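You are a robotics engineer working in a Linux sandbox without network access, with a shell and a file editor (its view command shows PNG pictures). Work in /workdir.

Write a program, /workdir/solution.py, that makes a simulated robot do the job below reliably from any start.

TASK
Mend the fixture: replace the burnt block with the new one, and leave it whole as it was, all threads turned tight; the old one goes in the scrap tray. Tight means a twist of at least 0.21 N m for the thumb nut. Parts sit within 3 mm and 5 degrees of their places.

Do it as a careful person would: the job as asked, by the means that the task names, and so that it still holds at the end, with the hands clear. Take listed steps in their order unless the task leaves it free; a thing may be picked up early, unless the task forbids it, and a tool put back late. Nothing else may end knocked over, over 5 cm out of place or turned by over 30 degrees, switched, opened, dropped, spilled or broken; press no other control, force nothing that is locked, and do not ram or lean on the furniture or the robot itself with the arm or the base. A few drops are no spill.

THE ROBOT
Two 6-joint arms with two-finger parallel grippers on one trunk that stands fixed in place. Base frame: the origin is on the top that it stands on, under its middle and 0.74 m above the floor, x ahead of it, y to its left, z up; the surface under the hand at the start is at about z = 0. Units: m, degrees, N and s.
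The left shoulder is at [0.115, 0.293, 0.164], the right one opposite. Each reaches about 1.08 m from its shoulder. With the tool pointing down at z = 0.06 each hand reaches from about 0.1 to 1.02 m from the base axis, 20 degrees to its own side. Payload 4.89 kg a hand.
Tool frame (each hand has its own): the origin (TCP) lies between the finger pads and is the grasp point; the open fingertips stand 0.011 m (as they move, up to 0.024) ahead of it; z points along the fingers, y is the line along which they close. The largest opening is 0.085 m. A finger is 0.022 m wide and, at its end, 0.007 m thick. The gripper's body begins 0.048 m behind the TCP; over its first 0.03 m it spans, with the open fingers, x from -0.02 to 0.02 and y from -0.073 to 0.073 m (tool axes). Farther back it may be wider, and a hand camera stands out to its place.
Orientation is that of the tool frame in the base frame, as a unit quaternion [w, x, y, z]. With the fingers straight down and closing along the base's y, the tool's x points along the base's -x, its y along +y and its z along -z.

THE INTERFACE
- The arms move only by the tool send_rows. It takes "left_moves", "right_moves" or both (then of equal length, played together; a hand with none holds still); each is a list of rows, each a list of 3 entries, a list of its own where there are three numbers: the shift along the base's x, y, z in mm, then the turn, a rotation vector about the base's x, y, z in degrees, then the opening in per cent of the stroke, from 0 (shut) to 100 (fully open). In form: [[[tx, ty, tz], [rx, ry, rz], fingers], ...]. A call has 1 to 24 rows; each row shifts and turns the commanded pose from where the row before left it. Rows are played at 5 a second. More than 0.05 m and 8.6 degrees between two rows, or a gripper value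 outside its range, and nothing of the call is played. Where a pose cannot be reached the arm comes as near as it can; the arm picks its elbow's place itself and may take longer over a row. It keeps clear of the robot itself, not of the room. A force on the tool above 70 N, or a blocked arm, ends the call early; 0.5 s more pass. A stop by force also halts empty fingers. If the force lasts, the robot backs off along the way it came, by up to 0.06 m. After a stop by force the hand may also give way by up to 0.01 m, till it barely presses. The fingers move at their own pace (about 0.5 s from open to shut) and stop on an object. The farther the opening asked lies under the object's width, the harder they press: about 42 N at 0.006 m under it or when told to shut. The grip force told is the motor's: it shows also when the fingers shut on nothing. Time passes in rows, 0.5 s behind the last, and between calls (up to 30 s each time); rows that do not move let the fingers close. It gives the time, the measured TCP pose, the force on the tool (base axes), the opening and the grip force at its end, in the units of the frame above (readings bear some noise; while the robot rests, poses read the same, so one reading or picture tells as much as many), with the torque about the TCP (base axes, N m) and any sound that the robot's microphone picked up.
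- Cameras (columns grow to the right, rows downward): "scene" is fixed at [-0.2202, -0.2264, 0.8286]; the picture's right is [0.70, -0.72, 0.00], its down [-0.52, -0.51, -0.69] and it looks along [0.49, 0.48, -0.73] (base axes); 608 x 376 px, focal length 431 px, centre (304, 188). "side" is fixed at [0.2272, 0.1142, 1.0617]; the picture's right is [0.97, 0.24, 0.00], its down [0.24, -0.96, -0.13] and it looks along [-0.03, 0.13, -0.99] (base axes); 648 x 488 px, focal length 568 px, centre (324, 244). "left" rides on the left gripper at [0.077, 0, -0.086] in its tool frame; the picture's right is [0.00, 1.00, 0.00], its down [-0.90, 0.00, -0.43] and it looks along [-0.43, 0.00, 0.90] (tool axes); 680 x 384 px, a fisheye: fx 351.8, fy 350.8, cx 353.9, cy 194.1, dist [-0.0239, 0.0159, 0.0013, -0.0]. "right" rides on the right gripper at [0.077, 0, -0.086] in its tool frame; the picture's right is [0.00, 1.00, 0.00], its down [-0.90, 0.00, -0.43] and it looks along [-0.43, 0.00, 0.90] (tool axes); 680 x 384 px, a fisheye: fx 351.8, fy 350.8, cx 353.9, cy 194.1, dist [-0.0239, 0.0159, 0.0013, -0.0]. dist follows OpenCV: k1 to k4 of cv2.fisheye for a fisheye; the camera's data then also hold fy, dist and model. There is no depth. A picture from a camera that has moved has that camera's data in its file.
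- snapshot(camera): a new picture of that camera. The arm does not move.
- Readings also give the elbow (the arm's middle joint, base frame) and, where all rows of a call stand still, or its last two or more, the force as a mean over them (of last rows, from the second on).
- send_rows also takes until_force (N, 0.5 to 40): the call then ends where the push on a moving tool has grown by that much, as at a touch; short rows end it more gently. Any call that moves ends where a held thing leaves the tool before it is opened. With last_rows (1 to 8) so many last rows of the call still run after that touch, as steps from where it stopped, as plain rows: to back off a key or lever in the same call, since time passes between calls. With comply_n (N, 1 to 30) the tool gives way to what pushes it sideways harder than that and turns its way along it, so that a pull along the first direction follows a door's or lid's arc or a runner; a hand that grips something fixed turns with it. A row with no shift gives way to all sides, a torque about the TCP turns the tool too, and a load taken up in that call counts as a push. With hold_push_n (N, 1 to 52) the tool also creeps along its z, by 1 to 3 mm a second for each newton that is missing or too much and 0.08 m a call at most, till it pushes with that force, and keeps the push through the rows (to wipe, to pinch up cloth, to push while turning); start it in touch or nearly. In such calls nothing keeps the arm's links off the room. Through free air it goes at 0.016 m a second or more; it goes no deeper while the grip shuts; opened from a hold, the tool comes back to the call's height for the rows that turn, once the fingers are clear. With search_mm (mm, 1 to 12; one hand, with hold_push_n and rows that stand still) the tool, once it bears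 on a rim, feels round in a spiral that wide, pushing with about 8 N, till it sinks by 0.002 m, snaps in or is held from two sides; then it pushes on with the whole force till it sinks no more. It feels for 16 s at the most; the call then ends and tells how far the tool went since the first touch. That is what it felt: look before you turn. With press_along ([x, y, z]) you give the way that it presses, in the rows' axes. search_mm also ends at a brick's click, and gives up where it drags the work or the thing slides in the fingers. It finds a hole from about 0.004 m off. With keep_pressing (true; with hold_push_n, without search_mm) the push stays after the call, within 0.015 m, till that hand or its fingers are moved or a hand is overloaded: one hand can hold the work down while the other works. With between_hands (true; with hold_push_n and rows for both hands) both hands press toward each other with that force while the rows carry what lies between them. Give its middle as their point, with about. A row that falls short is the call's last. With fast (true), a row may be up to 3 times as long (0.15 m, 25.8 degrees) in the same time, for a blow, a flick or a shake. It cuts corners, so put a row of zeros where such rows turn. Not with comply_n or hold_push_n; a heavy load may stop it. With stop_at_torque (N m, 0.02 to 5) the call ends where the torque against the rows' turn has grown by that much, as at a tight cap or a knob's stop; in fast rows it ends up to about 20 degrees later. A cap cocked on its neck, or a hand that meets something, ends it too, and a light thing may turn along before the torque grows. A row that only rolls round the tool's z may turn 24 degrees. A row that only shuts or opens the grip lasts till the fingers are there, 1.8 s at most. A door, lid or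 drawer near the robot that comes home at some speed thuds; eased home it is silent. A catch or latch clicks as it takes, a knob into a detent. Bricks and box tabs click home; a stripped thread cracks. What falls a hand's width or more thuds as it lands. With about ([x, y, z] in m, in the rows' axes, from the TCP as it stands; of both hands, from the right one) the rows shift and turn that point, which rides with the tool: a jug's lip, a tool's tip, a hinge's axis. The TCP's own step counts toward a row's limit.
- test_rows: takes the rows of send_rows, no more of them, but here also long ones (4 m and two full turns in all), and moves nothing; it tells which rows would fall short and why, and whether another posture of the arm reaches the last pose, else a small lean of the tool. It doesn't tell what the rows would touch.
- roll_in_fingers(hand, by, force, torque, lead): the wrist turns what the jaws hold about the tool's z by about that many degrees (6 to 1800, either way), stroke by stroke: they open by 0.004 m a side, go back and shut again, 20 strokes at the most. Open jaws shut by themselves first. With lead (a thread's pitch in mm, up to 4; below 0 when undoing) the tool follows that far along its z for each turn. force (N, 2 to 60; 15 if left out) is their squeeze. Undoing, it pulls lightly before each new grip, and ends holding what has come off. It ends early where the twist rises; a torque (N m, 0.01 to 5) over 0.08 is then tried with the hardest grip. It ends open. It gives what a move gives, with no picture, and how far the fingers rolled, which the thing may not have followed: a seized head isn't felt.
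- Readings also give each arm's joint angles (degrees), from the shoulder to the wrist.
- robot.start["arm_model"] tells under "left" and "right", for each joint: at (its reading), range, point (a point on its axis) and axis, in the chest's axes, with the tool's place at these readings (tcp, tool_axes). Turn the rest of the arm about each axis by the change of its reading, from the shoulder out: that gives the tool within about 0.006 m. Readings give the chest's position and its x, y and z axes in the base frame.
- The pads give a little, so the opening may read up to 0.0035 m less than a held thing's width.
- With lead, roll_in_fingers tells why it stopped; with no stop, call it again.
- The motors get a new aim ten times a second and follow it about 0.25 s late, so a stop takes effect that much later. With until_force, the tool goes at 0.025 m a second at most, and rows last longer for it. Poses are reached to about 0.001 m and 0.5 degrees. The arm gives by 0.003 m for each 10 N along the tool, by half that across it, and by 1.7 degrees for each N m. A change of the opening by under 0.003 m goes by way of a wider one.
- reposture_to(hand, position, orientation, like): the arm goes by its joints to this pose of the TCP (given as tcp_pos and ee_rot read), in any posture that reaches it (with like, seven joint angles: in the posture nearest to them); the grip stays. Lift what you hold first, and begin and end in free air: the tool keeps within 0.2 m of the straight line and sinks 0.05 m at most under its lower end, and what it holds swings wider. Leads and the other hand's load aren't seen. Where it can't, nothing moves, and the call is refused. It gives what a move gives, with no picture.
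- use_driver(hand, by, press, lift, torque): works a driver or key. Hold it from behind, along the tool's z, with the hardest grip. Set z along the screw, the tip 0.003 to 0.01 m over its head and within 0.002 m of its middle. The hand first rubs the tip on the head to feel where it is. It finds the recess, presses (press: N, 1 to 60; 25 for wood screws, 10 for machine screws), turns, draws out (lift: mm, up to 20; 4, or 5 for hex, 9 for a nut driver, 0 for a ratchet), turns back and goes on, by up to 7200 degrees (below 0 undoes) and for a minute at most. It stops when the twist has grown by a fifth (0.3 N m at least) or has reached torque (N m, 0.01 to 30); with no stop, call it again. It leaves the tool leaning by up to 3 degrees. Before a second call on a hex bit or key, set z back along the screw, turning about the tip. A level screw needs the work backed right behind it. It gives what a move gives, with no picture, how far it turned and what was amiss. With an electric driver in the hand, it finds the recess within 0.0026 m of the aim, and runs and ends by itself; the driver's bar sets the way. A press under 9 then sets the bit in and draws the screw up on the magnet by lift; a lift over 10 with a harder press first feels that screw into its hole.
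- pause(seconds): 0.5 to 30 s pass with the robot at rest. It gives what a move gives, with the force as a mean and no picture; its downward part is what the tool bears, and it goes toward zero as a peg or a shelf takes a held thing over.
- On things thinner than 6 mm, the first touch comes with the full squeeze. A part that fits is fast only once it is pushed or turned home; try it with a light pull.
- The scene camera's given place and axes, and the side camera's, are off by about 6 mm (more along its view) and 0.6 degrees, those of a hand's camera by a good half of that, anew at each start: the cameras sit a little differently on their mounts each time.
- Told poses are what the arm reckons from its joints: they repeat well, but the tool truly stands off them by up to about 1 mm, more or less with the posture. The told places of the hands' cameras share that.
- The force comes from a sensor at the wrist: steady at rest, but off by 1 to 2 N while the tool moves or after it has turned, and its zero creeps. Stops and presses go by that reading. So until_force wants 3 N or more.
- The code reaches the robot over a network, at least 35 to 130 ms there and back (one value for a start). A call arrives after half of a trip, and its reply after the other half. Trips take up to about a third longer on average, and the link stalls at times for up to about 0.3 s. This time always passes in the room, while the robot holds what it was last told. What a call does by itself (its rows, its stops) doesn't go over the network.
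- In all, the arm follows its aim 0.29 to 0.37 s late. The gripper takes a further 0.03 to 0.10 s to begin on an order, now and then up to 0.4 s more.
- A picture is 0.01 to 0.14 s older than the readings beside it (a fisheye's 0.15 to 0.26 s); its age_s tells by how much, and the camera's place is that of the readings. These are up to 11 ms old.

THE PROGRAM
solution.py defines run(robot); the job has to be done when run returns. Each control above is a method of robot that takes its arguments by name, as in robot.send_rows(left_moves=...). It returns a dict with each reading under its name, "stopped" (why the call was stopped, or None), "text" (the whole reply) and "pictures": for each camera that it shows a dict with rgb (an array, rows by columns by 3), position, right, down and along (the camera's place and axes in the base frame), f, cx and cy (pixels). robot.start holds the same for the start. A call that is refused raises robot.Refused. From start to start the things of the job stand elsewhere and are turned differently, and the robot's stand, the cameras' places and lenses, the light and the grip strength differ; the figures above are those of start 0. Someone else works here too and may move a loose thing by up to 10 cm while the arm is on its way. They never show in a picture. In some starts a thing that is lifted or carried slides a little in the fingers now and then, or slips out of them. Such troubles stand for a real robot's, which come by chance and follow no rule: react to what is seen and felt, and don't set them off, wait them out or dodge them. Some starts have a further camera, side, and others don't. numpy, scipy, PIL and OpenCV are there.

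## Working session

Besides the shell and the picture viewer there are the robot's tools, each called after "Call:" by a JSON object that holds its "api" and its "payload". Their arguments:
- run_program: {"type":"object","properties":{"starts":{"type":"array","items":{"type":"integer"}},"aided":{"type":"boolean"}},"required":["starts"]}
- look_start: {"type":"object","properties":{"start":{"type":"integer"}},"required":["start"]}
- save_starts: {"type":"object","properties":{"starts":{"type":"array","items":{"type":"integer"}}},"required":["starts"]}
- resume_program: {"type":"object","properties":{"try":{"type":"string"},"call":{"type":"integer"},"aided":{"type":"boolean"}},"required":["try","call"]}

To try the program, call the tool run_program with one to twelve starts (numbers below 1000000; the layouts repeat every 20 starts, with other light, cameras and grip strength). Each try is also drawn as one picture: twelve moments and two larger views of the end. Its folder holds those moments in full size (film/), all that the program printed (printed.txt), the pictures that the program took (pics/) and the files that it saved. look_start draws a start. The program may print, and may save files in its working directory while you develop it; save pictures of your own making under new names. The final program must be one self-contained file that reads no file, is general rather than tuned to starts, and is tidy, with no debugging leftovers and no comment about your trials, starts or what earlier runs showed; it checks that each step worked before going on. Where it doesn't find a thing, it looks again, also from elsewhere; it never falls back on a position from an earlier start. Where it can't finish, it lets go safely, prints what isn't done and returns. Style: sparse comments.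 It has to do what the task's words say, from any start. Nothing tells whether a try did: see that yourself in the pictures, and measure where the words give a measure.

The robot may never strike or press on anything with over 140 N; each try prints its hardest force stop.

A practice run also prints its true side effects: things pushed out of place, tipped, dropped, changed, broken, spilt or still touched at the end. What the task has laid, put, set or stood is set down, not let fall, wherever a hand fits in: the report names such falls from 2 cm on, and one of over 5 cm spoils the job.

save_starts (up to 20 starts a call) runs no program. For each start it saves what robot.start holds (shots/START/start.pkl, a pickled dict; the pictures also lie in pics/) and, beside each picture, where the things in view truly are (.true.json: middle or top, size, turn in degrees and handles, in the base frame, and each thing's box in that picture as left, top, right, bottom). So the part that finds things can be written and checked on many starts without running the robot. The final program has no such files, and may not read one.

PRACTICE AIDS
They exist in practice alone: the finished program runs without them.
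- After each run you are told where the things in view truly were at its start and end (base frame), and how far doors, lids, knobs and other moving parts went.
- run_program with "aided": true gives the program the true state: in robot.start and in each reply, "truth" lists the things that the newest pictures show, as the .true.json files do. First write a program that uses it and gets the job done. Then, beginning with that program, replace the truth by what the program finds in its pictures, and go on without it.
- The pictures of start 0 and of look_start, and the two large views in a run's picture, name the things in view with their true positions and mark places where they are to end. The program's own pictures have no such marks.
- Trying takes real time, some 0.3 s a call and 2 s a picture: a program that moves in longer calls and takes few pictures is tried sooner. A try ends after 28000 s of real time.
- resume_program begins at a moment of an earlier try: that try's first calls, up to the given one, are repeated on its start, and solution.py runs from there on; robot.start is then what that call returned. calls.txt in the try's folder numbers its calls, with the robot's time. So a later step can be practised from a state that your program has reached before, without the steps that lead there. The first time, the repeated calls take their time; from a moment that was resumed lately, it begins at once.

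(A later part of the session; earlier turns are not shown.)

View /workdir/runs/024_start300/film.png

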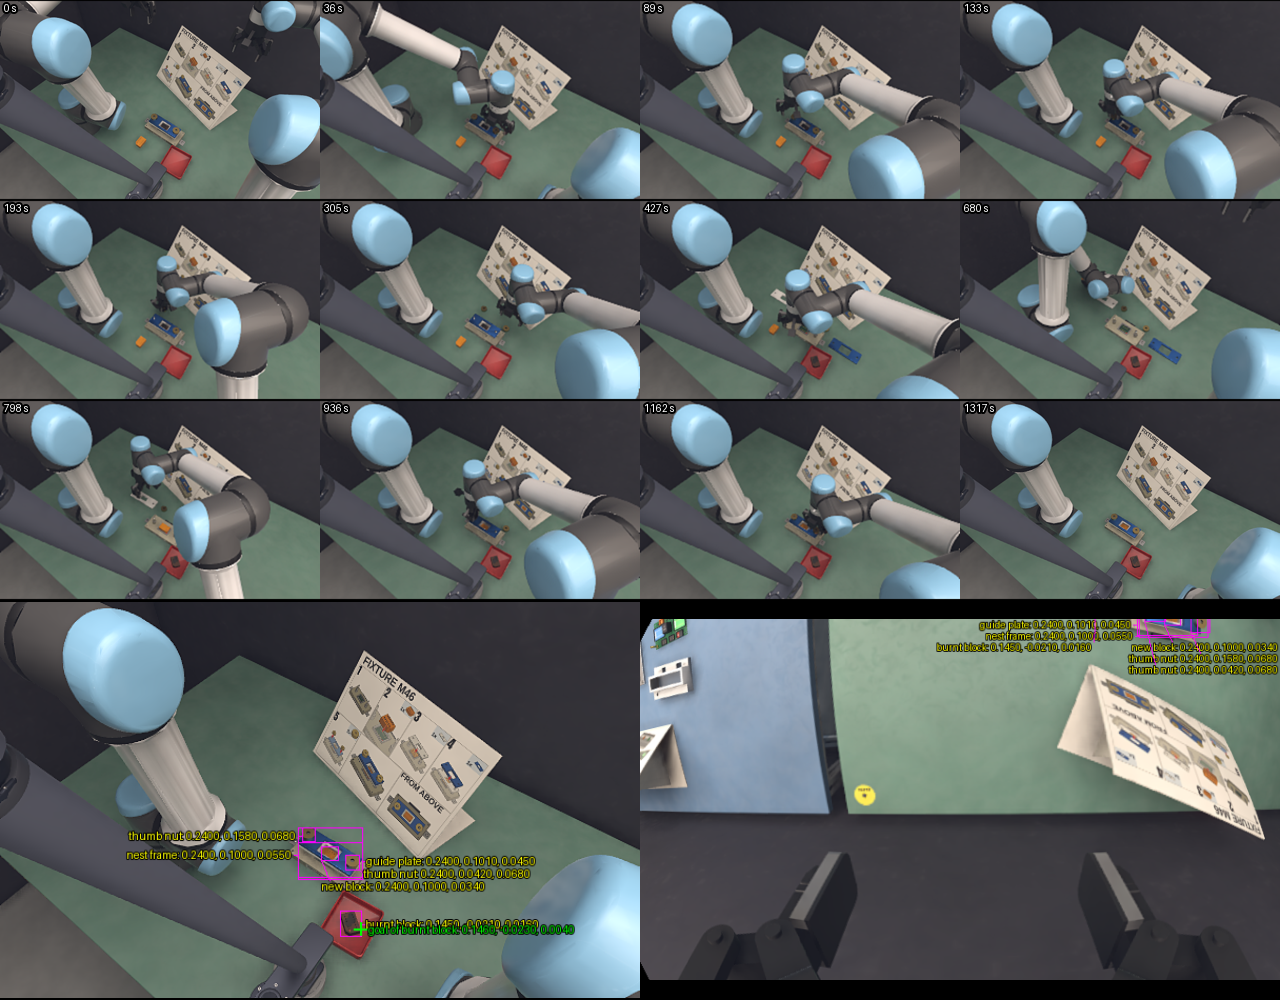

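```bash
cd /workdir && sed -n 620,1250p solution.py
```

```text
                rows += self.rest()
        return rows or self.rest()

    def play(self, rows, **options):
        """Plays any number of rows; gives the reason if they were stopped."""
        for first in range(0, len(rows), 24):
            moves = {f'{self.side}_moves': rows[first:first + 24]}
            self.reading = self.robot.send_rows(**moves, **options)
            if self.reading['stopped']:
                return self.reading['stopped']
        return None

    def rebase(self, axes=slice(None)):
        self.aim[axes], self.doubt[axes] = self.stance[axes], 20

    def follow(self, path, step=0.04, turn=23.9, **options):
        stopped = self.play(self.rows(path, step, turn), **options)
        self.aim = np.array(path[-1], float)
        if stopped:
            self.rebase()
        return stopped

    def move(self, *path, step=0.04):
        """Moves through free air."""
        stopped = self.follow(path, step)
        error = self.stance - self.aim
        if stopped or norm(error[:3]) > 0.008 or norm(error[3:]) > 5:
            self.rebase()
            raise Setback(stopped) if stopped else OutOfReach('the arm fell short')
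        gain = self.doubt / (self.doubt + 1)
        self.aim += gain * error
        self.doubt = gain + 0.03

    def feel(self, goal, force, step=0.004):
        """Goes straight up or down to a stance; tells whether a touch stopped it."""
        touched = self.play(self.rows([at_z(goal, self.aim[2]), goal], step, 8), until_force=force)
        self.aim = np.array(goal, float)
        if touched:
            self.rebase(slice(None) if 'left the tool' in touched else 2)
        return bool(touched)

    def roll(self, by, turn=23.9, **options):
        """Rolls the wrist; gives how far it got and whether it was stopped."""
        before = self.stance[3]
        stopped = self.follow([self.aim + upright(0, 0, 0, by)], turn=turn, **options)
        return abs(self.stance[3] - before), bool(stopped)

    def twist(self, readings=1):
        """The mean torque about the vertical, at rest."""
        torques = []
        for _ in range(readings):
            self.reading = self.robot.pause(seconds=0.5)
            torques.append(self.read('ft_torque')[2])
        return np.mean(torques)

    def search(self, width_mm):
        self.play(self.rest(5), hold_push_n=8, search_mm=width_mm)
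        self.rebase()

    def fingers(self, opening, rows=1):
        self.opening = opening
        if self.play(self.rest(rows)):
            self.rebase()

    def test(self, *path):
        """Whether the whole path is in reach, and whether at least its end is."""
        rows = self.rows(path, 1.0, 120)
        try:
            text = self.robot.test_rows(**{f'{self.side}_moves': rows})['text']
        except self.robot.Refused:
            return False, True
        if 'every row is in reach' in text:
            return True, True
        short = re.findall(r'\d+', text.split('(')[0])
        return False, str(len(rows)) not in short and 'no clear posture' not in text

    def reaches(self, *path):
        return self.test(*path)[0]

    def wrist(self, stance):
        """Points round the wrist's three joints, which swing low when the hand leans."""
        hand = hand_pose(stance)
        last = carry(hand, WRIST)
        x, y = last[:2] - self.pivot
        pan = np.arctan2(y, x) + self.sign * np.arcsin(0.134 / max(np.hypot(x, y), 0.134))
        across = np.array([-np.sin(pan), np.cos(pan), 0])
        back = np.cross(hand[:3, 2], across)
        middle = last + 0.1 * back / norm(back)
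        ball = np.r_[at_height(circle(0.055, count=6), -0.02), [(0, 0, -0.06)]]
        return np.r_[last + ball, middle + ball, middle + 0.127 * self.sign * across + ball]

    def upper_arm(self):
        """Points along the upper arm, which stands out sideways from the arm's base."""
        aside = -0.138 * self.sign * flat(yaw=self.middle_yaw)[:3, 1]
        return np.linspace((*self.pivot, 0.164), self.read('elbow'), 12) + aside

    def look(self):
        picture = self.robot.snapshot(camera=self.side)['pictures'][self.side]
        return View(picture, self.hand, self.width, self.trim)


def hand_body(width):
    """Points on the underside of the fingers, the gripper and its camera."""
    tip, inner = -finger_reach(width), width / 2
    tiers = [(0.011, (inner, inner + 0.007), tip), (0.011, (inner + 0.014,), tip + 0.012),
             (0.02, (inner + 0.01, inner + 0.03), tip + 0.038), (0.02, (0.05, 0.075), 0.033),
             (0.02, (0, 0.025), 0.048)]
    points = [(x * half, side * y, z) for half, ys, z in tiers
              for x, side, y in product((-1, 0, 1), (-1, 1), ys)]
    camera = product(np.linspace(-0.105, -0.045, 4), np.linspace(-0.04, 0.04, 5), (0.06,))
    return np.r_[points, list(camera), at_height(circle(0.045), 0.076), at_height(circle(0.045), 0.15)]


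def gripping_body(width, gap):
    """The hand's points both before and after it closes on this width."""
    return np.r_[hand_body(width), hand_body(width + gap)]


# ---------------------------------------------------------------- the bench

HALF_BENCH, SHOULDER, PAD_DEPTH = (0.45, 0.7), (0.08, 0.31), 0.018


class Part:
    """A loose thing. It is gripped across its y, with the TCP grip_z above its foot."""

    def __init__(self, name, shape, colour, seat=None, grip_z=0.0, gap=0.0):
        self.name, self.shape, self.colour, self.seat = name, shape, colour, seat
        self.grip_z, self.gap = grip_z, gap
        self.place = None
        self.untouched = self.upset = self.dropped = False
        self.missed = []

    @property
    def middle(self):
        return carry(self.place, self.shape.middle)

    @property
    def xy(self):
        return self.middle[:2]

    @property
    def z(self):
        return self.place[2, 3]

    @property
    def top(self):
        return carry(self.place, self.shape.bulk)[:, 2].max()

    @property
    def level(self):
        return tilt_of(self.place) < (2 if self.shape.is_plate else 4)

    def least_turned(self, place):
        """Of the poses that look like this one, the nearest to how the part lay before."""
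        if place[2, 2] < 0:
            place = place @ pose(2 * self.shape.middle, (180, 0, 0))
        turn = yaw_of(self.place) - yaw_of(place)
        return place @ flat(yaw=turn if self.shape is NUT else turn - wrap(turn, 180))

    def extent(self, hand):
        """Where on their closing line the fingers meet the part, or the rail beside its window."""
        pieces = [carry(inv(hand) @ self.place, piece) for piece in (self.shape.bulk, *self.shape.rails)]
        piece = min(pieces, key=lambda points: norm(points.mean(axis=0) + (0, 0, PAD_DEPTH)))
        return piece[:, 1].min(), piece[:, 1].max()

    def span(self, stance):
        return np.ptp(self.extent(hand_pose(stance)))


class Bench:
    """Where things were last seen, and where the mat is bare."""
    CELL = 0.005
    GRID = np.stack(np.meshgrid(np.arange(0, 0.75, CELL), np.arange(-0.6, 0.6, CELL), [0],
                                indexing='ij'), axis=-1)[:, :, 0]

    def __init__(self):
        self.nuts = [Part(f'{which} thumb nut', NUT, 'brass', flat(x, 0, NUT_Z), 0.027, 0.014)
                     for which, x in (('first', STUD_X), ('second', -STUD_X))]
        self.frame = Part('nest frame', FRAME, 'blue', flat(z=FRAME_Z), 0.0228, 0.018)
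        self.guide = Part('guide plate', GUIDE, 'white', flat(z=GUIDE_Z), 0.0228, 0.018)
        self.burnt = Part('burnt block', BLOCK, 'charred', flat(z=BLOCK_Z), 0.0325, 0.014)
        self.new = Part('new block', BLOCK, 'orange', flat(z=BLOCK_Z), 0.0325, 0.014)
        self.tray = Part('scrap tray', TRAY, 'red')
        self.parts = [*self.nuts, self.frame, self.guide, self.burnt, self.new, self.tray]
        self.fixture = self.leaflet = None
        self.bare = np.zeros(self.GRID.shape[:2], bool)

    def is_on_bench(self, xy):
        """The fixture is bolted to the middle of the bench; till it is found, only what is near counts."""
        if self.fixture is None:
            return (abs(xy - (0.38, 0)) < (0.36, 0.55)).all()
        return (abs(xy - self.fixture[:2, 3]) < HALF_BENCH).all()

    def solids(self, skip=None):
        solids = [carry(part.place, points) for part in self.parts
                  if part is not skip and part.place is not None
                  for points in (TRAY_SOLIDS if part is self.tray else [part.shape.bulk])]
        if self.fixture is not None:
            solids += [carry(self.fixture, points) for points in FIXTURE_SOLIDS]
        return solids

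    def tops(self, points, margin, skip=None):
        """The height of whatever stands within the margin round each point."""
        tops = np.zeros(len(points))
        if self.fixture is not None:
            in_wall = (points[:, :2] - self.fixture[:2, 3] > HALF_BENCH).any(axis=1)
            tops[in_wall] = 2.0
        for solid in self.solids(skip):
            middle, length, width, yaw = bounding_box(solid)
            x, y, _ = abs(carry(inv(flat(*middle, 0, yaw)), points)).T
            inside = (x < length / 2 + margin) & (y < width / 2 + margin)
            tops = np.maximum(tops, inside * solid[:, 2].max())
        if self.leaflet is not None:
            depth, half, height = LEAFLET[3]
            x, y, _ = carry(inv(self.leaflet), points).T
            slope = np.clip((x + margin + 0.008) / depth, 0, 1) * (height + 0.01)
            tops = np.maximum(tops, slope * (abs(y) < half + margin + 0.015) * (x < 0.22 + margin))
        return tops

    def map_mat(self, view, skip=None):
        cells = view.index(view.project(self.GRID))
        distance = norm(self.GRID[..., :2] - view.camera[:2, 3], axis=2)
        seen = ~view.blind[cells] & (distance < 1.7 * view.camera[2, 3])
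        hidden = self.leaflet_mask(view)
        for solid in self.solids(skip):
            hidden |= view.cover(solid)
        hidden = ndimage.maximum_filter(hidden | view.blind, 31)
        self.bare[seen & ~hidden[cells]] = False
        self.bare |= seen & view.mask('mat')[cells]

    def leaflet_mask(self, view):
        if self.leaflet is None:
            return np.zeros(view.size, bool)
        return view.cover_flat(carry(self.leaflet, LEAFLET))

    def free_spots(self, part, length, width, yaw):
        """Spots on the bare mat with room for this footprint and the open fingers, nearest first."""
        points = self.GRID.reshape(-1, 3)
        clear = (self.tops(points, 0.004, part) == 0).reshape(self.bare.shape)
        free = clear & ndimage.binary_closing(self.bare) & (self.GRID[..., 0] > 0.08)
        offsets = spread(0.12, self.CELL)
        local = carry(flat(yaw=-yaw), np.stack(np.meshgrid(offsets, offsets, [0], indexing='ij'), -1))
        room = (max(length / 2 + 0.02, 0.045), width / 2 + 0.032)
        footprint = (abs(local[:, :, 0, :2]) <= room).all(axis=2)
        spots = self.GRID[ndimage.binary_erosion(free, footprint)][:, :2]
        cost = norm(spots - part.xy, axis=1) + 1.5 * np.maximum(0.22 - spots[:, 0], 0)
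        for margin, weight in ((0.09, 2), (0.18, 3 * part.upset)):
            cost += weight * np.maximum(self.tops(at_height(spots, 0), margin, part) - 0.08, 0)
        from_shoulder = np.minimum(abs(spots), (np.inf, SHOULDER[1])) - SHOULDER
        cost += 6 * np.maximum(0.25 - norm(from_shoulder, axis=1), 0)
        chosen = []
        for spot in spots[np.argsort(cost)]:
            if all(norm(spot - other) > 0.035 for other in chosen):
                chosen.append(spot)
            if len(chosen) == 12:
                break
        return chosen

    def find_leaflet(self, views):
        sheets, feet = {}, []
        for view in views:
            for outline in patches(view.mask('paper'), 500):
                ground = view.on_plane(outline, 0)
                nearest = ground[norm(ground, axis=1).argmin()]
                if cv2.contourArea(np.float32(ground)) > 0.025 and nearest[0] > 0.2 and abs(nearest[1]) < 0.5:
                    sheets[view] = filled([cv2.convexHull(outline)], view.size) & ~view.mask('mat')
                    feet.append(nearest)
                    break
        if not feet:
            return None
        x, y = np.median(feet, axis=0)
        guesses = [flat(x + 0.02, y + shift) for shift in (-0.2, 0, 0.2)]
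        for stride in (0.06, 0.02):
            place, overlap = overlay(sheets, lambda view, at: view.cover_flat(carry(at, LEAFLET)),
                                     guesses, stride)
            guesses = [place]
        return place if overlap > 0.4 else None

    def outlined(self, view, part, z=None):
        """Poses that fit patches of the part's colour, with their overlap, best first."""
        shape, found = part.shape, []
        mask = view.mask(part.colour) & ~self.leaflet_mask(view)
        for twin in self.parts:
            if twin is not part and twin.colour == part.colour:
                mask &= ~ndimage.maximum_filter(view.cover(carry(twin.place, shape.hull)), 5)
        for outline in patches(mask)[:12]:
            foot = self.ground_under(view, outline.mean(axis=0), part) if z is None else z
            middle, length, width, yaw = bounding_box(view.on_plane(outline, foot + shape.middle[2]))
            fits = 0.35 < length / shape.length < 1.9 and 0.35 < width / shape.width < 2.2
            if fits and self.is_on_bench(middle):
                turns = (0,) if shape is NUT or length > 1.7 * shape.width else (0, 45, 90, 135)
                found.append(overlay({view: filled([cv2.convexHull(outline)], view.size)},
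                                     lambda _, at: view.cover(carry(at, shape.hull)),
                                     [flat(*middle, foot, yaw + turn) for turn in turns],
                                     shape.width / 4))
        return sorted(found, key=lambda entry: -entry[1])

    def ground_under(self, view, pixel, part):
        """The height at which a part rests if its middle shows at this pixel."""
        if part is self.tray:
            return 0.0
        for z in np.arange(0.078, 0.002, -0.002):
            spot = at_height(view.on_plane([pixel], z + part.shape.high / 2), 0)
            if self.in_tray(spot[0]):
                if z <= TRAY_FLOOR + 0.001:
                    return TRAY_FLOOR
            elif abs(self.tops(spot, 0, part)[0] - z) < 0.0015:
                return self.tops(spot, 0, part)[0]
        return 0.0

    def in_tray(self, point, margin=0.0):
        return (self.tray.place is not None and
                depth_in(TRAY.outline, carry(inv(self.tray.place), point)[:2]) > margin)

    def is_taken(self, middle, part):
        """Whether a small part seen at this spot would be another one that is known to be there."""
        small = (*self.nuts, self.burnt, self.new)
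        return part in small and any(other is not part and norm(other.middle - middle) < 0.012
                                     for other in small)

    def confirm(self, view, part, guess):
        """The part's exact pose near a guess, and how well the picture bears it out."""
        shape, aloft = part.shape, guess[2, 3] > 0.008
        turns = (0,) if shape is NUT else spread(3, 1.5)
        if shape is BLOCK:
            turns = np.r_[spread(9, 3), spread(9, 3) + 180]
        rises = np.arange(-0.002, 0.011, 0.002) if aloft else (0,)
        shifts = list(product(spread(0.005, 0.001), spread(0.005, 0.001), rises))
        edges = shape.edges
        if shape is BLOCK and norm((guess - self.fixture)[:2, 3]) < 0.01:
            edges = edges[edges[:, 0, 2] > RIM_Z - BLOCK_Z]
        place = sweep(view, edges, [guess @ flat(yaw=turn) for turn in turns], shifts)
        spin = 0 if shape is NUT else 3
        play = (0.002, 0.002, 0.002, 1, 1, spin) if aloft else (0.002, 0.002, 0.0001, 0, 0, spin)
        place, support = refine(view, edges, place, play)
        return place, min(support + 0.15, self.colour_share(view, part, place))

    @staticmethod
    def colour_share(view, part, place):
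        spots = view.index(view.project(carry(place, part.shape.face)))
        return view.mask(part.colour)[spots].sum() / max((~view.blind[spots]).sum(), 0.3 * len(spots[0]))

    def recognise(self, view, part, best_score=0.62):
        """The part's pose in a close view, or None."""
        def guesses():
            yield part.place
            if part.seat is not None and norm((self.fixture @ part.seat)[:2, 3] - part.xy) < 0.06:
                yield self.fixture @ part.seat
            for z in (None, 0.0):
                yield from (place for place, overlap in self.outlined(view, part, z) if overlap > 0.5)

        if part.untouched and self.colour_share(view, part, self.fixture @ part.seat) > 0.8:
            return self.fixture @ part.seat
        best = None
        for guess in guesses():
            place, score = self.confirm(view, part, guess)
            if score > best_score and not self.is_taken(carry(place, part.shape.middle), part):
                best, best_score = place, score
            if best_score > 0.97:
                break
        return best if best is None or part is self.new else part.least_turned(best)

    def triangulate(self, views, part):
        """The pose of a part that may lie any way up, from views all round it, or None."""
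        shape, found = part.shape, []
        masks = [filled(patches(view.mask(part.colour)), view.size) for view in views]
        unprinted = [mask & ~self.leaflet_mask(view) for view, mask in zip(views, masks)]
        middles = [middle for middle in likely_middles(views, unprinted, shape, part.xy)
                   if not self.is_taken(middle, part)]
        for middle in middles[:3]:
            place, support = fit_freely(views, shape, fit_silhouettes(views, masks, shape, middle))
            covers = [view.cover(carry(place, shape.hull)) & ~view.blind for view in views]
            share = np.sum(np.logical_and(covers, masks)) / max(np.sum(covers), 1)
            if support > 0.5 and share > 0.55 and carry(place, shape.hull)[:, 2].min() > -0.004:
                found.append((support + share, part.least_turned(place) if shape.is_plate else place))
        return max(found, key=lambda entry: entry[0], default=(0, None))[1]

    def off_seat(self, part):
        """The part's distance from its seat: sideways, in height and in degrees."""
        error = inv(self.fixture @ part.seat) @ part.place
        turn = 0 if part.shape is NUT else wrap(yaw_of(error), 360 if part is self.new else 180)
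        return norm(error[:2, 3]), abs(error[2, 3]), max(abs(turn), tilt_of(error))

    def seated(self, part):
        return all(np.less(self.off_seat(part), (0.0025, 0.0025, 4)))

    def on_stud(self, nut):
        return nut.level and self.off_seat(nut)[0] < 0.003 and nut.z > NUT_Z - 0.004


# ---------------------------------------------------------------- the job

# x, y (toward the hand's own side) and the lean that turns the camera downward.
SURVEY = [(0.28, 0.2, 15), (0.3, 0.1, -12), (0.28, 0.0, 15), (0.28, -0.16, 15),
          (0.42, -0.12, 15), (0.42, 0.1, 15), (0.4, 0.35, 15)]
LOOKS_BACK = [(0.3, -0.12, 45), (0.3, 0.12, 45)]
PARK_OUT, PARK_UP = (0.44, 0.31, 0.58), (0.4, 0.1, 0.6)
CLEARANCE = 0.012
TIGHT, FIRM = 0.21, 0.34
OFF_FLATS = 0.0286


def righting_lean(grip):
    """The lean of the hand at which a part in this grip is best set down so as to end upright."""
    x, y, z = grip[:3, 2]
    if abs(y) > 0.7:
        return np.array([40 * np.sign(y), 0])
    return np.array([0, np.clip(-np.degrees(np.arctan2(x, z)), -25, 62)])


class Job:
    def __init__(self, robot):
        self.robot = robot
        self.bench = Bench()
        self.arm, self.idle = left, right = Arm(robot, 'left'), Arm(robot, 'right')
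        self.setups = [(right, PARK_OUT), (left, PARK_UP), (right, PARK_UP), (left, PARK_OUT)]
        self.setup = self.held = self.grip = None
        self.tight = []

    # ---- getting about

    def body(self):
        body = hand_body(self.arm.width)
        return np.r_[body, carry(self.grip, self.held.shape.bulk)] if self.held else body

    def points(self, stances, body):
        return np.concatenate([np.r_[carry(hand_pose(stance), body), self.arm.wrist(stance)]
                               for stance in stances])

    def lack(self, stances, body, margin, skip=None):
        """How much higher the hand would have to be to just clear everything in these stances."""
        points = self.points(stances, body)
        return (self.bench.tops(points, margin, skip or self.held) - points[:, 2]).max()

    def spares_robot(self, path):
        """Whether the hand keeps off the idle arm and off its own base, or at least comes no nearer."""
        def gaps(stances):
            points = self.points(stances, hand_body(self.arm.width))
            wrists = np.array([carry(hand_pose(stance), WRIST) for stance in stances])
            return np.array([cdist(points, self.idle.upper_arm()).min(),
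                             norm(wrists[:, :2] - self.arm.pivot, axis=1).min()])

        return all(gaps(stances_along(path)) > np.minimum((0.095, 0.23), gaps([self.arm.aim]) - 0.005))

    def windings(self, stance):
        """The same stance with the wrist wound either way, the likelier one first."""
        middle = self.arm.middle_yaw
        yaw = middle + wrap(stance[3] - middle)
        yaws = [yaw] + [yaw - 360 * np.sign(yaw - middle)] * int(abs(yaw - middle) > 100)
        return [np.r_[stance[:3], yaw, stance[4:]] for yaw in yaws]

    def route(self, goal, then=()):
        """A clear path that ends at or above the goal and lets the arm go on as given, or None."""
        aim, body = self.arm.aim, self.body()
        start, end = (np.r_[stance[:4], np.clip(stance[4:], -15, 15)] for stance in (aim, goal))
        lowest = TRAY.high + CLEARANCE - body[:, 2].min()
        detours = [[np.r_[start[:3], end[3:]]], [np.r_[end[:3], start[3:]]]]
        for shift in ((-0.08, 0), (0.08, 0), (-0.16, 0), (0.16, 0), (0, 0.12), (0, -0.12)):
            via = (start + end) / 2 + upright(*shift, 0, 0)
            detours += [[via], [np.r_[via[:3], start[3:]], np.r_[via[:3], end[3:]]]]
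        floor = self.lack([at_z(goal, 0)], body, 0.0005) + 0.006

        def path_by(detour):
            corners = [at_z(stance, 0) for stance in (aim, start, *detour, end, goal)]
            z = max(lowest, self.lack(stances_along(corners), body, 0.008) + CLEARANCE)
            across = [at_z(stance, max(z, goal[2])) for stance in corners[2:]]
            rise = [at_z(stance, max(z, aim[2])) for stance in corners[:2]]
            return [*rise, *across, at_z(goal, max(goal[2], floor))]

        def paths():
            direct = path_by([])
            low = direct[-2][2] < max(0.14, goal[2] + 0.001)
            if low:
                yield direct
            others = [direct] * (not low) + [path_by(detour) for detour in detours]
            yield from sorted(others, key=lambda path: round(path[-2][2] / 0.02))[:7]

        if not self.spares_robot([goal, *then]):
            return None
        for path in filter(self.spares_robot, paths()):
            whole, arrives = self.arm.test(*path, *then)
            if whole or not arrives:
                return path if whole else None
        return None

    def travel(self, goal, then=()):
        """Goes by a clear path to the goal or above it; tells whether there was one."""
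        path = self.route(goal, then)
        if path:
            self.arm.move(*path, step=0.02 if self.held else 0.04)
            self.check_hold()
        return bool(path)

    def approach(self, stances, hover, part=None):
        """Hovers over the first stance that is clear and in reach, if need be to grip this part."""
        def is_clear(stance, margin):
            if part is None:
                return self.lack([stance], self.body(), margin) < 0.001
            return self.lack([stance], gripping_body(part.span(stance), part.gap), margin, part) < 0.001

        def clear_ones():
            narrow = []
            for stance in stances:
                if is_clear(stance, 0.004):
                    yield stance
                else:
                    narrow.append(stance)
            yield from (stance for stance in narrow if is_clear(stance, 0.0005))

        for stance in islice(clear_ones(), 40):
            for wound in self.windings(stance):
                if self.travel(raised(wound, hover), then=[wound]):
                    return wound
        raise OutOfReach('there is no clear way for the hand')

    def by_comfort(self, stances):
        return sorted(stances, key=lambda stance: abs(wrap(stance[3] - self.arm.middle_yaw)))

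    @staticmethod
    def park(arm, spot=PARK_OUT):
        goal = upright(spot[0], arm.sign * spot[1], spot[2], 0)
        if norm(goal - arm.aim) > 2 or norm((goal - arm.aim)[:3]) > 0.01:
            for rise in (0.42, 0.34):
                path = [at_z(arm.aim, max(rise, arm.aim[2])), goal]
                if arm.reaches(*path):
                    return arm.move(*path, step=0.048)
            raise OutOfReach(f'the {arm.side} hand cannot be parked')

    def centre_hand(self):
        if self.bench.fixture is not None:
            self.travel(upright(*self.bench.fixture[:2, 3], 0.2, 0))

    def change_hands(self, arm, park=PARK_OUT):
        """Makes this arm the working one and parks the other."""
        if self.setup == (arm, park):
            return
        self.setup = None
        self.centre_hand()
        self.park(self.idle)
        if arm is not self.arm:
            self.park(self.arm)
            self.arm, self.idle = arm, self.arm
            if arm.fixture is not None:
                self.bench.fixture = arm.fixture
            self.centre_hand()
        self.park(self.idle, park)
        self.setup = arm, park

    # ---- looking

    def look(self):
        view = self.arm.look()
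        if self.held:
            load = view.cover(carry(view.hand @ self.grip, self.held.shape.bulk))
            view.blind |= ndimage.maximum_filter(load, 15)
        self.bench.map_mat(view, self.held)
        return view

    def overviews(self, spots):
        for x, y, lean in spots:
            if self.travel(np.array([x, y, 0.36, 0, 0, lean])):
                yield self.look()

    def survey_spots(self):
        return [(x, self.arm.sign * y, lean) for x, y, lean in SURVEY]

    def survey(self):
        """Finds the leaflet, the fixture, the tray and the new block from high above."""
        bench, views = self.bench, []
        for arm in (self.arm, self.idle):
            arm.move(at_z(arm.aim, max(arm.aim[2], 0.4)))
        try:
            self.park(self.idle)
        except OutOfReach:
            self.park(self.arm)
        for arm in (self.arm, self.idle):
            self.change_hands(arm)
            for view in self.overviews(self.survey_spots()):
                views.append(view)
                if len(views) < 4:
                    continue
                bench.leaflet = bench.find_leaflet(views)
                found = {}
                for part, z in ((bench.frame, FRAME_Z), (bench.tray, 0.0), (bench.new, 0.0)):
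                    sightings = [entry for seen in views for entry in bench.outlined(seen, part, z)
                                 if all(norm((entry[0] - other)[:2, 3]) > 0.05 and
                                        self.off_fixture(entry[0], found[bench.frame])
                                        for other in found.values())]
                    place, overlap = max(sightings, key=lambda entry: entry[1], default=(None, 0))
                    if overlap < 0.7:
                        break
                    found[part] = place
                else:
                    bench.tray.place, bench.new.place = found[bench.tray], found[bench.new]
                    return self.set_fixture(found[bench.frame] @ inv(bench.frame.seat))
        raise Unfinished('the fixture, the scrap tray and the new block were not all found')

    @staticmethod
    def off_fixture(place, fixture):
        return depth_in(BASE, (inv(fixture) @ place)[:2, 3]) < -0.01

    def set_fixture(self, place):
        bench = self.bench
        bench.fixture = place
        for part in (*bench.nuts, bench.frame, bench.guide, bench.burnt):
            part.place, part.untouched = place @ part.seat, True

    def measure_fixture(self):
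        """Has each hand look at the fixture from all sides, which also calibrates its camera."""
        for arm in (self.arm, self.idle):
            for lift in (0.0, 0.015):
                try:
                    self.change_hands(arm)
                    self.centre_hand()
                    views = [arm.look()]
                    views += self.views_round_fixture(lift)
                except Setback:
                    continue
                trim, place, support = calibrate(views, self.bench.fixture)
                if len(views) >= 4 and support > 0.55:
                    arm.trim, arm.fixture = trim, place
                    self.set_fixture(place)
                    break
        self.setups = [setup for setup in self.setups if setup[0].fixture is not None]
        if not self.setups:
            raise Unfinished('the fixture could not be measured')

    def views_round_fixture(self, lift):
        fixture = self.bench.fixture
        across = wrap(yaw_of(fixture) + 90, 180)
```

```bash
cd /workdir && sed -n 1250,1840p solution.py
```

```text
        across = wrap(yaw_of(fixture) + 90, 180)
        for x, z, turn in ((0, 0.125, -90), (STUD_X, 0.105, 0), (-STUD_X, 0.105, 0), (0, 0.125, 90),
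                           (-STUD_X, 0.105, 180), (STUD_X, 0.105, 180)):
            goal = upright(*carry(fixture, (x, 0, z + lift)), across - self.arm.sign * turn)
            if self.travel(goal):
                yield self.arm.look()

    def hover_over(self, part):
        """Brings the camera to where it sees the part well, if it can already turned for gripping."""
        z = part.top + 0.06
        if part is not self.bench.tray:
            with suppress(OutOfReach):
                return self.approach(self.square_grasps(part), z - part.z - part.grip_z, part)
        yaws = self.arm.aim[3] + np.array([0, 45, -45, 90, -90, 135, -135, 180])
        return self.approach([upright(*part.xy, z + rise, yaw) for rise in (0.03, 0.1, 0.25)
                              for yaw in yaws], 0)

    def views_round(self, part):
        """Pictures of a part from up to four sides, taken clear of any way in which it may lie."""
        arm, middle = self.arm, self.arm.middle_yaw
        around = np.clip(self.bench.tops(part.middle[None], 0.06, part)[0], TRAY.high, STUD_TOP)
        z = max(part.top, around) + (0.085 if part.shape.is_plate else 0.055)
        way = 1 if arm.aim[3] < middle else -1
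        arm.fingers(Arm.STROKE)
        for side in (-135, -45, 45, 135):
            goals = [upright(*part.xy, z, middle + way * side + turn) for turn in (0, -25, 25)]
            goals.sort(key=lambda goal: max(self.lack([goal], self.body(), 0.004), -0.01))
            inward = upright(*np.clip(self.bench.fixture[:2, 3] - part.xy, -0.05, 0.05), 0.04, 0)
            if any(self.travel(goal + shift) for shift in (0, inward) for goal in goals):
                yield self.look()

    def look_closely(self, part):
        """Finds a level part near where it is expected."""
        for _ in range(3):
            self.hover_over(part)
            place = self.bench.recognise(self.look(), part)
            if place is None:
                break
            expected, part.place = part.xy, place
            if norm(part.xy - expected) < 0.015:
                return True
        return False

    def look_all_round(self, part):
        """Finds a part that may have tumbled, and the things that it may have knocked aside."""
        bench = self.bench
        for _ in range(3):
            views = list(self.views_round(part))
            place = bench.triangulate(views, part) if len(views) > 1 else None
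            if place is None:
                return False
            expected, part.place = part.xy, place
            if norm(part.xy - expected) < 0.04:
                break
        part.upset = not part.level
        if part.level:
            part.place = flat(*part.xy, part.z * (part.z > 0.003), yaw_of(part.place))
        for other, view in product(bench.parts, views[::2]):
            if other is not part and other.z < 0.01:
                place = bench.recognise(view, other, 0.8)
                if place is not None and norm(place[:2, 3] - part.xy) < 0.15:
                    other.place = place
        return True

    def locate(self, part):
        """Sees where the part is now; if it has gone, looks for it from above and all over the bench."""
        def found_at(place):
            last, part.place = part.place, part.least_turned(place) if part.shape.is_plate else place
            with suppress(OutOfReach):
                if not part.upset and self.look_closely(part):
                    return True
            with suppress(OutOfReach):
                if not self.held and self.look_all_round(part):
                    return True
                if part.upset and self.look_closely(part) and self.bench.seated(part):
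                    part.upset = False
                    return True
            part.place = last
            return False

        if found_at(part.place):
            return
        tried = []
        around = [(*(part.xy + shift), 15) for shift in ((0.05, 0), (-0.03, 0.07))]
        for view in self.overviews(around + self.survey_spots() + LOOKS_BACK):
            for place, overlap in self.bench.outlined(view, part)[:2]:
                middle = carry(place, part.shape.middle)
                if (overlap > 0.5 and not self.bench.is_taken(middle, part) and
                        all(norm(middle - other) > 0.04 for other in tried)):
                    tried.append(middle)
                    if found_at(place):
                        return
        raise OutOfReach(f'the {part.name} is not to be seen within reach')

    def see_slide(self):
        """Sees how far the held part has slid down or along the pads."""
        view, edges = self.arm.look(), self.held.shape.edges
        axes, place = view.hand[:3, :3], view.hand @ self.grip
        slides = product(spread(0.003, 0.0005), spread(0.001, 0.0005), spread(0.008, 0.0005) - 0.003)
        rough = sweep(view, edges, [place], np.array(list(slides)) @ axes.T)

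        def model(numbers, _):
            return pose(axes @ (numbers * (0.002, 0.001, 0.003))) @ rough

        numbers, support = fit_edges([view], edges, model, np.zeros(3))
        along, _, up = (model(numbers, view) - place)[:3, 3] @ axes
        if support > 0.4 and up < -0.0015:
            self.grip = flat(z=up) @ self.grip
        if support > 0.7 and (self.held.shape is not NUT or abs(along) > 0.0015):
            self.grip = flat(along) @ self.grip

    # ---- gripping and letting go

    def square_grasps(self, part):
        """Upright stances for gripping a level part across its width, the best first."""
        level = flat(*part.xy, part.z, yaw_of(part.place))
        turns = range(0, 360, 45 if part.shape is NUT else 180)
        slides = {NUT: (0,), BLOCK: (0, 0.008, -0.008)}.get(part.shape, (0, 0.02, -0.02))
        return [stance for rise in (0, 0.003) for slide in slides for stance in self.by_comfort(
            [stance_of(level @ flat(slide, 0, part.grip_z + rise, turn), 0) for turn in turns])]

    def odd_grasps(self, part):
        """Stances for gripping a part that lies askew or hemmed in, first those that can right it."""
        shape, (x, y, up) = part.shape, part.place[:3, :3].T
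        lines = [(x, 0), (y, 0), (level_across(x), 30), (level_across(y), 30)]
        if shape is NUT:
            lines = [(carry(pose(turn=up * turn), level_across(up)), 0) for turn in range(0, 180, 30)]
        lines += [(up, 20)] + [(flat(yaw=yaw)[:3, 0], 400) for yaw in range(0, 180, 30)]
        slides = (0, 0.025, -0.025, 0.05, -0.05) if shape.is_plate else (0,)
        grasps = [(line, shape.middle + (slide, 0, 0), cost + 1000 * abs(slide))
                  for (line, cost), slide in product(lines, slides)]
        grasps += [(y, rail.mean(axis=0), 45) for rail in shape.rails]
        rated = [(cost + effort, stance) for (line, spot, cost), way in product(grasps, (1, -1))
                 if abs(line[2]) < 0.7
                 for effort, stance in self.leaning_grasps(part, carry(part.place, spot), way * line)]
        return [stance for _, stance in sorted(rated, key=lambda entry: entry[0])]

    def leaning_grasps(self, part, spot, line):
        """Stances in which the fingers close along this line on a spot of the part, with their cost."""
        ahead = np.cross(line, (0, 0, 1)) / np.hypot(*line[:2])
        frame = pose(spot)
        frame[:3, :3] = np.c_[ahead, line, np.cross(ahead, line)]
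        span = np.ptp(part.extent(frame @ flat(z=PAD_DEPTH)))
        if span > 0.06:
            return
        body, up = gripping_body(span, part.gap), (inv(frame) @ part.place)[:3, 2]
        aligned = np.clip(np.degrees(np.arctan2(up[0], up[2])), -25, 55)
        for lean in {-25, 0, 30, 55, round(aligned)}:
            hand = frame @ pose(turn=(0, lean, 0)) @ flat(z=PAD_DEPTH)
            hand[2, 3] += max(self.lack([stance_of(hand, 0)], body, 0.0005, part) + 0.0015, 0)
            bite = -carry(inv(frame) @ hand, body)[:, 2].min()
            grip = inv(hand) @ part.place
            final = righting_lean(grip)
            left_over = max(tilt_of(pose(turn=(*final, 0)) @ grip) - 35 * part.shape.is_plate, 0)
            if bite > -0.002:
                yield (3 * left_over + 0.5 * abs(lean) + 0.6 * norm(final) + 100 * abs(line[2]) +
                       0.1 * abs(wrap(yaw_of(frame) - self.arm.middle_yaw)) +
                       20000 * max(0.003 - bite, 0)), stance_of(hand, 0)

    def holds(self):
        return self.held is not None and self.arm.width > self.arm.opening + 0.004

    def check_hold(self):
        if self.held and not self.holds():
            raise Setback(f'the {self.held.name} slipped out of the fingers')

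    def squeeze(self, part):
        self.arm.fingers(0 if part.upset else part.shape.width - 0.018, rows=2)
        span = part.span(self.arm.aim) if part.upset else part.shape.width
        if not (0.004 if part.upset else span - 0.005) < self.arm.width < span + 0.002:
            raise Setback(f'the fingers did not close on the {part.name}')

    def squeeze_on_flats(self, nut):
        """Regrips a nut until the pads lie on two of its flats."""
        arm, way, last = self.arm, -np.sign(self.arm.aim[3] - self.arm.middle_yaw) or 1, np.inf
        self.squeeze(nut)
        for _ in range(4):
            width = arm.width
            if width < 0.0283:
                break
            way, last = (-way if width > last + 0.0002 else way), width
            arm.fingers(0.037)
            arm.roll(way * min(22.5 - np.degrees(np.arccos(min(width / 0.03, 1))), 18))
            self.squeeze(nut)

    def reach_down(self, part, grasps):
        """Brings the open fingers round the part; grasps that have failed twice are tried last."""
        def failures(stance):
            errors = [inv(hand_pose(stance)) @ hand_pose(other) for other in part.missed]
            return sum(norm(error[:3, 3]) < 0.0025 and np.trace(error) > 3.97 for error in errors)

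        arm = self.arm
        stance = self.approach(sorted(grasps, key=lambda grasp: failures(grasp) // 2), 0.025, part)
        part.missed.append(stance)
        if abs(arm.opening - part.span(stance) - part.gap) > 0.001:
            arm.fingers(part.span(stance) + part.gap)
        if arm.feel(stance, 6) and arm.stance[2] > stance[2] + 0.003:
            raise Setback(f'the fingers met something on the way to the {part.name}')

    def take_hold(self, part):
        """Closes the fingers on the part, which centres and squares it between them."""
        part.untouched = False
        if part.shape is NUT and not part.upset:
            self.squeeze_on_flats(part)
        else:
            self.squeeze(part)
        grip = inv(self.arm.hand) @ part.place
        skew = 0 if part.upset else wrap(yaw_of(grip), 360 if part.shape is NUT else 180)
        shift = (0, -np.mean(part.extent(self.arm.hand)), 0)
        self.held, self.grip = part, nudged(grip, shift, (0, 0, -skew))

    def pick_up(self, part):
        """Lifts the part; it is left marked as upset if it could not be gripped squarely."""
        arm, bench = self.arm, self.bench
        if bench.seated(part):
            turn = yaw_of(inv(bench.fixture @ part.seat) @ part.place)
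            part.place = bench.fixture @ part.seat @ flat(yaw=180 * round(turn / 180))
        try:
            self.reach_down(part, self.square_grasps(part) if part.level else [])
        except OutOfReach:
            if bench.seated(part):
                raise
            self.reach_down(part, self.odd_grasps(part))
            part.upset = True
        self.take_hold(part)
        on_studs = part.shape is not BLOCK and part.top > GUIDE_Z
        if arm.feel(raised(arm.aim, max((STUD_TOP + 0.006 - self.foot_z()) * on_studs, 0.012)), 20):
            self.check_hold()
            raise Setback(f'the {part.name} is caught')
        self.check_hold()

    def let_go(self):
        part = self.held
        part.place = self.arm.hand @ self.grip
        if not part.upset:
            part.place = flat(*part.place[:3, 3], yaw_of(part.place))
        self.arm.fingers(min(max(self.arm.width, part.shape.width) + part.gap, Arm.STROKE))
        self.held, part.dropped = None, False

    def back_off(self, by=0.04):
        self.arm.move(raised(self.arm.aim, by))

    def stance_for(self, place):
        """The stance that brings a squarely held part to this pose."""
        return stance_of(place @ inv(flat(*self.grip[:3, 3], yaw_of(self.grip))), self.arm.aim[3])

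    def foot_z(self):
        place = self.arm.hand @ self.grip
        return carry(place, self.held.shape.bulk)[:, 2].min() if self.held.upset else place[2, 3]

    def is_down(self, z, slack):
        """Whether the held part has come down to this height; it may have slid in the fingers."""
        self.check_hold()
        if self.foot_z() > z + slack:
            self.see_slide()
        return self.foot_z() < z + slack

    def set_down(self, stance, z):
        part = self.held
        touched = self.arm.feel(raised(stance, -0.015), 4, step=0.003)
        if not (self.is_down(z, 0.016 if part.upset else 0.006) and touched):
            raise Setback(f'the {part.name} found no footing')
        sink = self.foot_z() - z
        self.let_go()
        part.place[2, 3] -= sink
        self.back_off()

    def lay_aside(self):
        """Sets the held part down on the bare mat, as nearly upright as the hand can lean."""
        part, arm, stances = self.held, self.arm, []
        part.place = arm.hand @ self.grip
        lean = righting_lean(self.grip) * part.upset
        first = arm.middle_yaw if part.shape is NUT else arm.aim[3]
        for turn in (0, 90, -90, 45, -45, 135, -135, 180) if part.upset else (0, 90):
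            stance = np.r_[0, 0, 0, first + turn, lean]
            bulk = carry(hand_pose(stance) @ self.grip, part.shape.bulk)
            middle, *footprint = bounding_box(bulk)
            z = -carry(hand_pose(stance), self.body())[:, 2].min()
            stances.append([np.r_[spot - middle, z, stance[3:]]
                            for spot in self.bench.free_spots(part, *footprint)])
        by_rank = [options[rank] for rank in range(12) for options in stances if rank < len(options)]
        self.set_down(self.approach(by_rank, 0.03), 0.0)

    def recover(self):
        """Leaves the hand empty, open and clear after a setback."""
        arm, part = self.arm, self.held
        if self.holds():
            try:
                if not arm.feel(raised(arm.aim, 0.04), 12):
                    self.see_slide()
                    self.look()
                    return self.lay_aside()
            except Setback:
                if self.holds():
                    arm.feel(at_z(arm.aim, 0.01), 4)
        if self.held:
            lost = not self.holds()
            self.let_go()
            if lost:
                part.dropped = True
                part.place[2, 3] = min(part.z, self.bench.tops(part.middle[None], 0, part)[0])
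        elif arm.width > arm.opening + 0.002:
            arm.fingers(min(arm.width + 0.012, Arm.STROKE))
        if arm.aim[2] < 0.12:
            arm.feel(at_z(arm.aim, min(arm.aim[2] + 0.04, 0.12)), 15, step=0.005)

    def insist(self, part, done, act):
        """Looks at the part and acts on it until it is seen to be as wanted."""
        reason, changes = 'it does not stay as it should', 0
        for _ in range(24):
            try:
                self.change_hands(*self.setups[changes % len(self.setups)])
                if self.arm.opening < part.shape.width + part.gap - 0.001:
                    self.arm.fingers(part.shape.width + part.gap)
                self.locate(part)
                if done(part):
                    return
                act(part)
                part.missed.clear()
            except (Setback, self.robot.Refused) as setback:
                reason = str(setback)
                print(f'Setback with the {part.name}: {reason}')
                self.recover()
                if isinstance(setback, OutOfReach):
                    changes += 1
                else:
                    part.upset = not part.untouched
                if changes == 2 * len(self.setups):
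                    break
        raise Unfinished(f'{part.name}: {reason}')

    # ---- threads

    def stroke_range(self, nut):
        """The widest span of yaws, in whole flats from here, that the wrist and the room allow."""
        arm, ends = self.arm, []
        body = hand_body(NUT.width + nut.gap)
        for way in (-1, 1):
            end = arm.aim[3]
            while abs(end + 45 * way - arm.middle_yaw) < 171 and self.lack(
                    [np.r_[arm.aim[:3], end + way * turn, 0, 0] for turn in range(0, 46, 9)],
                    body[body[:, 2] > 0], 0.0) < 0:
                end += 45 * way
            ends.append(end)
        if ends[0] == ends[1]:
            raise OutOfReach('there is no room to turn the thumb nut')
        return ends

    def unwind(self, nut, height, yaw):
        """Opens the fingers round a nut that stands so far above its seat, and rolls to this yaw."""
        middle = carry(self.bench.fixture @ nut.seat, (0, 0, nut.grip_z + max(height, 0)))
        self.arm.fingers(0.039)
        self.arm.move(upright(*middle, self.arm.aim[3]), upright(*middle, yaw))

    def regrip(self, nut, height, yaw):
        self.unwind(nut, height, yaw)
        self.squeeze(nut)

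    def close_on_stud(self, nut):
        """Grips a nut that is on its stud; gives its height above its seat."""
        height = np.clip(nut.z - NUT_Z, 0, THREAD) * (not self.bench.seated(nut))
        nut.place = flat(*carry(self.bench.fixture @ nut.seat, (0, 0, height)), yaw_of(nut.place))
        self.reach_down(nut, self.square_grasps(nut))
        self.take_hold(nut)
        self.held = None
        return height

    def unscrew(self, nut):
        arm = self.arm
        height = self.close_on_stud(nut)
        low, high = self.stroke_range(nut)
        while height < 2.5 * THREAD:
            turned, _ = arm.roll(high - arm.aim[3])
            height += PITCH * turned / 360
            if height > THREAD:
                nut.place = flat(*nut.xy, NUT_Z + THREAD, arm.stance[3])
                grip = inv(arm.hand) @ nut.place
                if not arm.feel(raised(arm.aim, 0.013), 4, step=0.002) or arm.width < 0.02:
                    self.held, self.grip = nut, grip
                    return self.check_hold()
            self.regrip(nut, min(height, THREAD), low)
        raise Setback('the thumb nut does not come off')

    def screw_down(self, nut):
        arm = self.arm
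        height = self.close_on_stud(nut)
        low, high = self.stroke_range(nut)
        for _ in range(80):
            if arm.aim[3] - low < 40:
                self.regrip(nut, height, self.flat_below(high))
            near = height < 0.0005
            stroke = min(arm.aim[3] - low, 90 if near else 360 * (height - 0.0002) / PITCH)
            if not near:
                arm.follow([raised(arm.aim, -PITCH * stroke / 360)])
            turned, stopped = arm.roll(-stroke, 8 if near else 23.9, stop_at_torque=0.18 if near else 0.8)
            height -= PITCH * turned / 360
            if stopped and self.tighten(nut, height, low):
                self.tight.append(nut)
                nut.place = flat(*nut.xy, NUT_Z, arm.stance[3])
                arm.fingers(NUT.width + nut.gap)
                return self.back_off()
            if height < -0.004:
                break
        raise Setback('the thumb nut does not turn tight')

    def flat_below(self, yaw):
        """The highest yaw up to this one at which the pads meet the nut as they do now."""
        return yaw + 2 - (yaw + 2 - self.arm.aim[3]) % 45

    def tighten(self, nut, height, low):
        """Turns in small steps until the nut is firm or the pads begin to ride off its flats.

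        A gripped nut chatters and the sensor's zero wanders with the wrist, so a twist is the mean
        of many readings and counts against those of the open hand.
        """
        arm = self.arm
        for _ in range(4):
            self.unwind(nut, height, arm.aim[3] + 45 * (arm.aim[3] - low < 45))
            twists = [arm.twist()]
            self.squeeze(nut)
            while len(twists) < 13 and arm.width < OFF_FLATS and twists[-1] - twists[0] < FIRM:
                arm.roll(-4)
                rough = arm.twist(3)
                twists.append(arm.twist(10) if rough - twists[0] > 0.13 else rough)
            overrun = 8 * (arm.width >= OFF_FLATS)
            arm.fingers(0.039)
            borne = max(twists - np.linspace(twists[0], arm.twist(), len(twists)))
            if borne > TIGHT + 0.02:
                print(f'The {nut.name} bears a twist of {borne:.2f} N m.')
                return True
            if borne < 0.1 and height > 0:
                break
            arm.roll(overrun)
        return False

    # ---- the steps

    def lies_aside(self, part):
        return part.level and part.z < 0.002 and not self.bench.in_tray(part.middle)

    def take_off(self, part):
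        if part.shape is NUT and self.bench.on_stud(part):
            self.unscrew(part)
        else:
            self.pick_up(part)
        self.lay_aside()

    def clear_away(self, part):
        """Takes a part off the fixture; a nut that has fallen out of reach is left for later."""
        try:
            if part.upset or not self.lies_aside(part):
                self.insist(part, self.lies_aside, self.take_off)
        except Unfinished:
            if not (part.shape is NUT and part.dropped):
                raise

    def tray_stances(self, grip):
        middle = self.bench.tray.place @ flat(z=TRAY_FLOOR)
        stances = [stance_of(middle @ flat(yaw=turn) @ pose(-grip[:3, 3]), 0) for turn in range(0, 360, 45)]
        return self.by_comfort(stances)

    def is_scrapped(self, block):
        if block.dropped or block.middle[2] > 0.03 or not self.bench.in_tray(block.middle):
            return False
        self.locate(self.bench.tray)
        return self.bench.in_tray(block.middle, 0.01)

    def scrap(self, block):
        stances = (wound for stance in self.tray_stances(flat(z=-block.grip_z))
                   for wound in self.windings(stance))
        if not any(self.arm.reaches(raised(stance, 0.1), stance) for stance in stances):
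            raise OutOfReach('the scrap tray is out of reach of this hand')
        block.dropped = False
        self.pick_up(block)
        if block.upset:
            return self.lay_aside()
        self.locate(self.bench.tray)
        self.set_down(self.approach(self.tray_stances(self.grip), 0.03), TRAY_FLOOR)

    def read_key(self):
        """Sees at which corner of the empty pocket the block's cut corner belongs."""
        bench = self.bench
        for z, turn in ((0.11, 90), (0.11, 0), (0.13, -90), (0.15, 45)):
            stances = [stance_of(bench.fixture @ flat(0, 0, z, turn + half), 0) for half in (0, 180)]
            try:
                self.approach(stances, 0)
            except Setback:
                continue
            redder = redder_end(self.look(), bench.fixture, POCKET_MARK)
            if abs(redder) > 0.25:
                bench.new.seat = flat(z=BLOCK_Z, yaw=0 if redder > 0 else 180)
                return
        raise Unfinished("the pocket's key was not seen")

    def insert(self, part):
        """Brings a part from where it lies to its seat, a nut only to the start of its thread."""
        arm, bench = self.arm, self.bench
        self.pick_up(part)
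        if part.upset:
            return self.lay_aside()
        seat = bench.fixture @ part.seat @ flat(z=THREAD * (part.shape is NUT))
        entry = RIM_Z if part.shape is BLOCK else STUD_TOP
        turns = {NUT: range(0, 360, 45), BLOCK: (0,)}.get(part.shape, (0, 180))
        seats = [seat @ flat(yaw=turn) for turn in turns]
        if part.shape is NUT:
            seats.sort(key=lambda option: abs(wrap(yaw_of(option) - arm.aim[3])))
        hover = entry + 0.009 - seat[2, 3]
        for seat, stance in ((option, wound) for option in seats
                             for wound in self.windings(self.stance_for(option))):
            if self.travel(raised(stance, hover), then=[stance]):
                break
        else:
            raise OutOfReach(f'the seat of the {part.name} is out of reach')
        for _ in range(3):
            self.check_hold()
            self.see_slide()
            if self.lower_into(seat, entry):
                self.let_go()
                part.place = seat
                return self.back_off()
            arm.feel(raised(arm.aim, entry + 0.009 - self.foot_z()), 20)
        raise Setback(f'the {part.name} does not go into its seat')

    def lower_into(self, seat, entry):
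        arm, stance = self.arm, self.stance_for(seat)
        arm.move(raised(stance, entry + 0.005 - seat[2, 3]), step=0.01)
        for searched in (False, True):
            if searched or not arm.feel(raised(stance, entry - 0.004 - seat[2, 3]), 4, step=0.0012):
                arm.feel(at_z(arm.aim, stance[2] - 0.005), 7, step=0.0025)
            if self.is_down(seat[2, 3], 0.0025):
                return True
            if not searched:
                arm.search(4)
        return False

    def is_fastened(self, nut):
        return nut in self.tight and self.bench.seated(nut)

    def fasten(self, nut):
        if not self.bench.on_stud(nut):
            self.insert(nut)
        elif nut in self.tight:
            self.tight.remove(nut)
            self.take_off(nut)
        else:
            self.screw_down(nut)

    def inspect(self):
        bench = self.bench
        self.arm.fingers(Arm.STROKE)
        for view in self.views_round_fixture(0.0):
            place, support = refine(view, WHOLE_FIXTURE, bench.fixture, (0.0005,) * 3 + (0.2,) * 3)
            window = carry(place, at_height(rectangle(0.012, 0.006), BLOCK_Z + BLOCK.high))
            orange = view.mask('orange')[view.index(view.project(window))].mean()
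            if support > 0.5 and orange >= 0.5:
                return
        raise Unfinished('the fixture does not look whole')

    def steps(self):
        bench, insist = self.bench, self.insist
        steps = [('find the parts', self.survey), ('measure the fixture', self.measure_fixture)]
        steps += [(f'lay the {part.name} aside', partial(self.clear_away, part))
                  for part in (*bench.nuts, bench.frame, *bench.nuts, bench.guide)]
        steps += [('scrap the burnt block', partial(insist, bench.burnt, self.is_scrapped, self.scrap)),
                  ("find the pocket's key", self.read_key)]
        steps += [(f'fit the {part.name}', partial(insist, part, bench.seated, self.insert))
                  for part in (bench.new, bench.guide, bench.frame)]
        steps += [(f'tighten the {nut.name}', partial(insist, nut, self.is_fastened, self.fasten))
                  for nut in bench.nuts]
        return steps + [('check the fixture', self.inspect)]

    def clear_hands(self):
        for action in (self.recover, self.centre_hand, partial(self.park, self.idle),
                       partial(self.park, self.arm)):
            try:
                action()
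            except (Setback, self.robot.Refused) as setback:
                print(f'Setback in clearing the hands: {setback}')


def run(robot):
    job = Job(robot)
    steps = job.steps()
    try:
        while steps:
            steps[0][1]()
            steps.pop(0)
        print('The fixture is mended and the burnt block lies in the scrap tray.')
    except Exception as reason:
        print(f'Stopped: {reason}. Not done: ' + '; '.join(dict(steps)) + '.')
    job.clear_hands()
```

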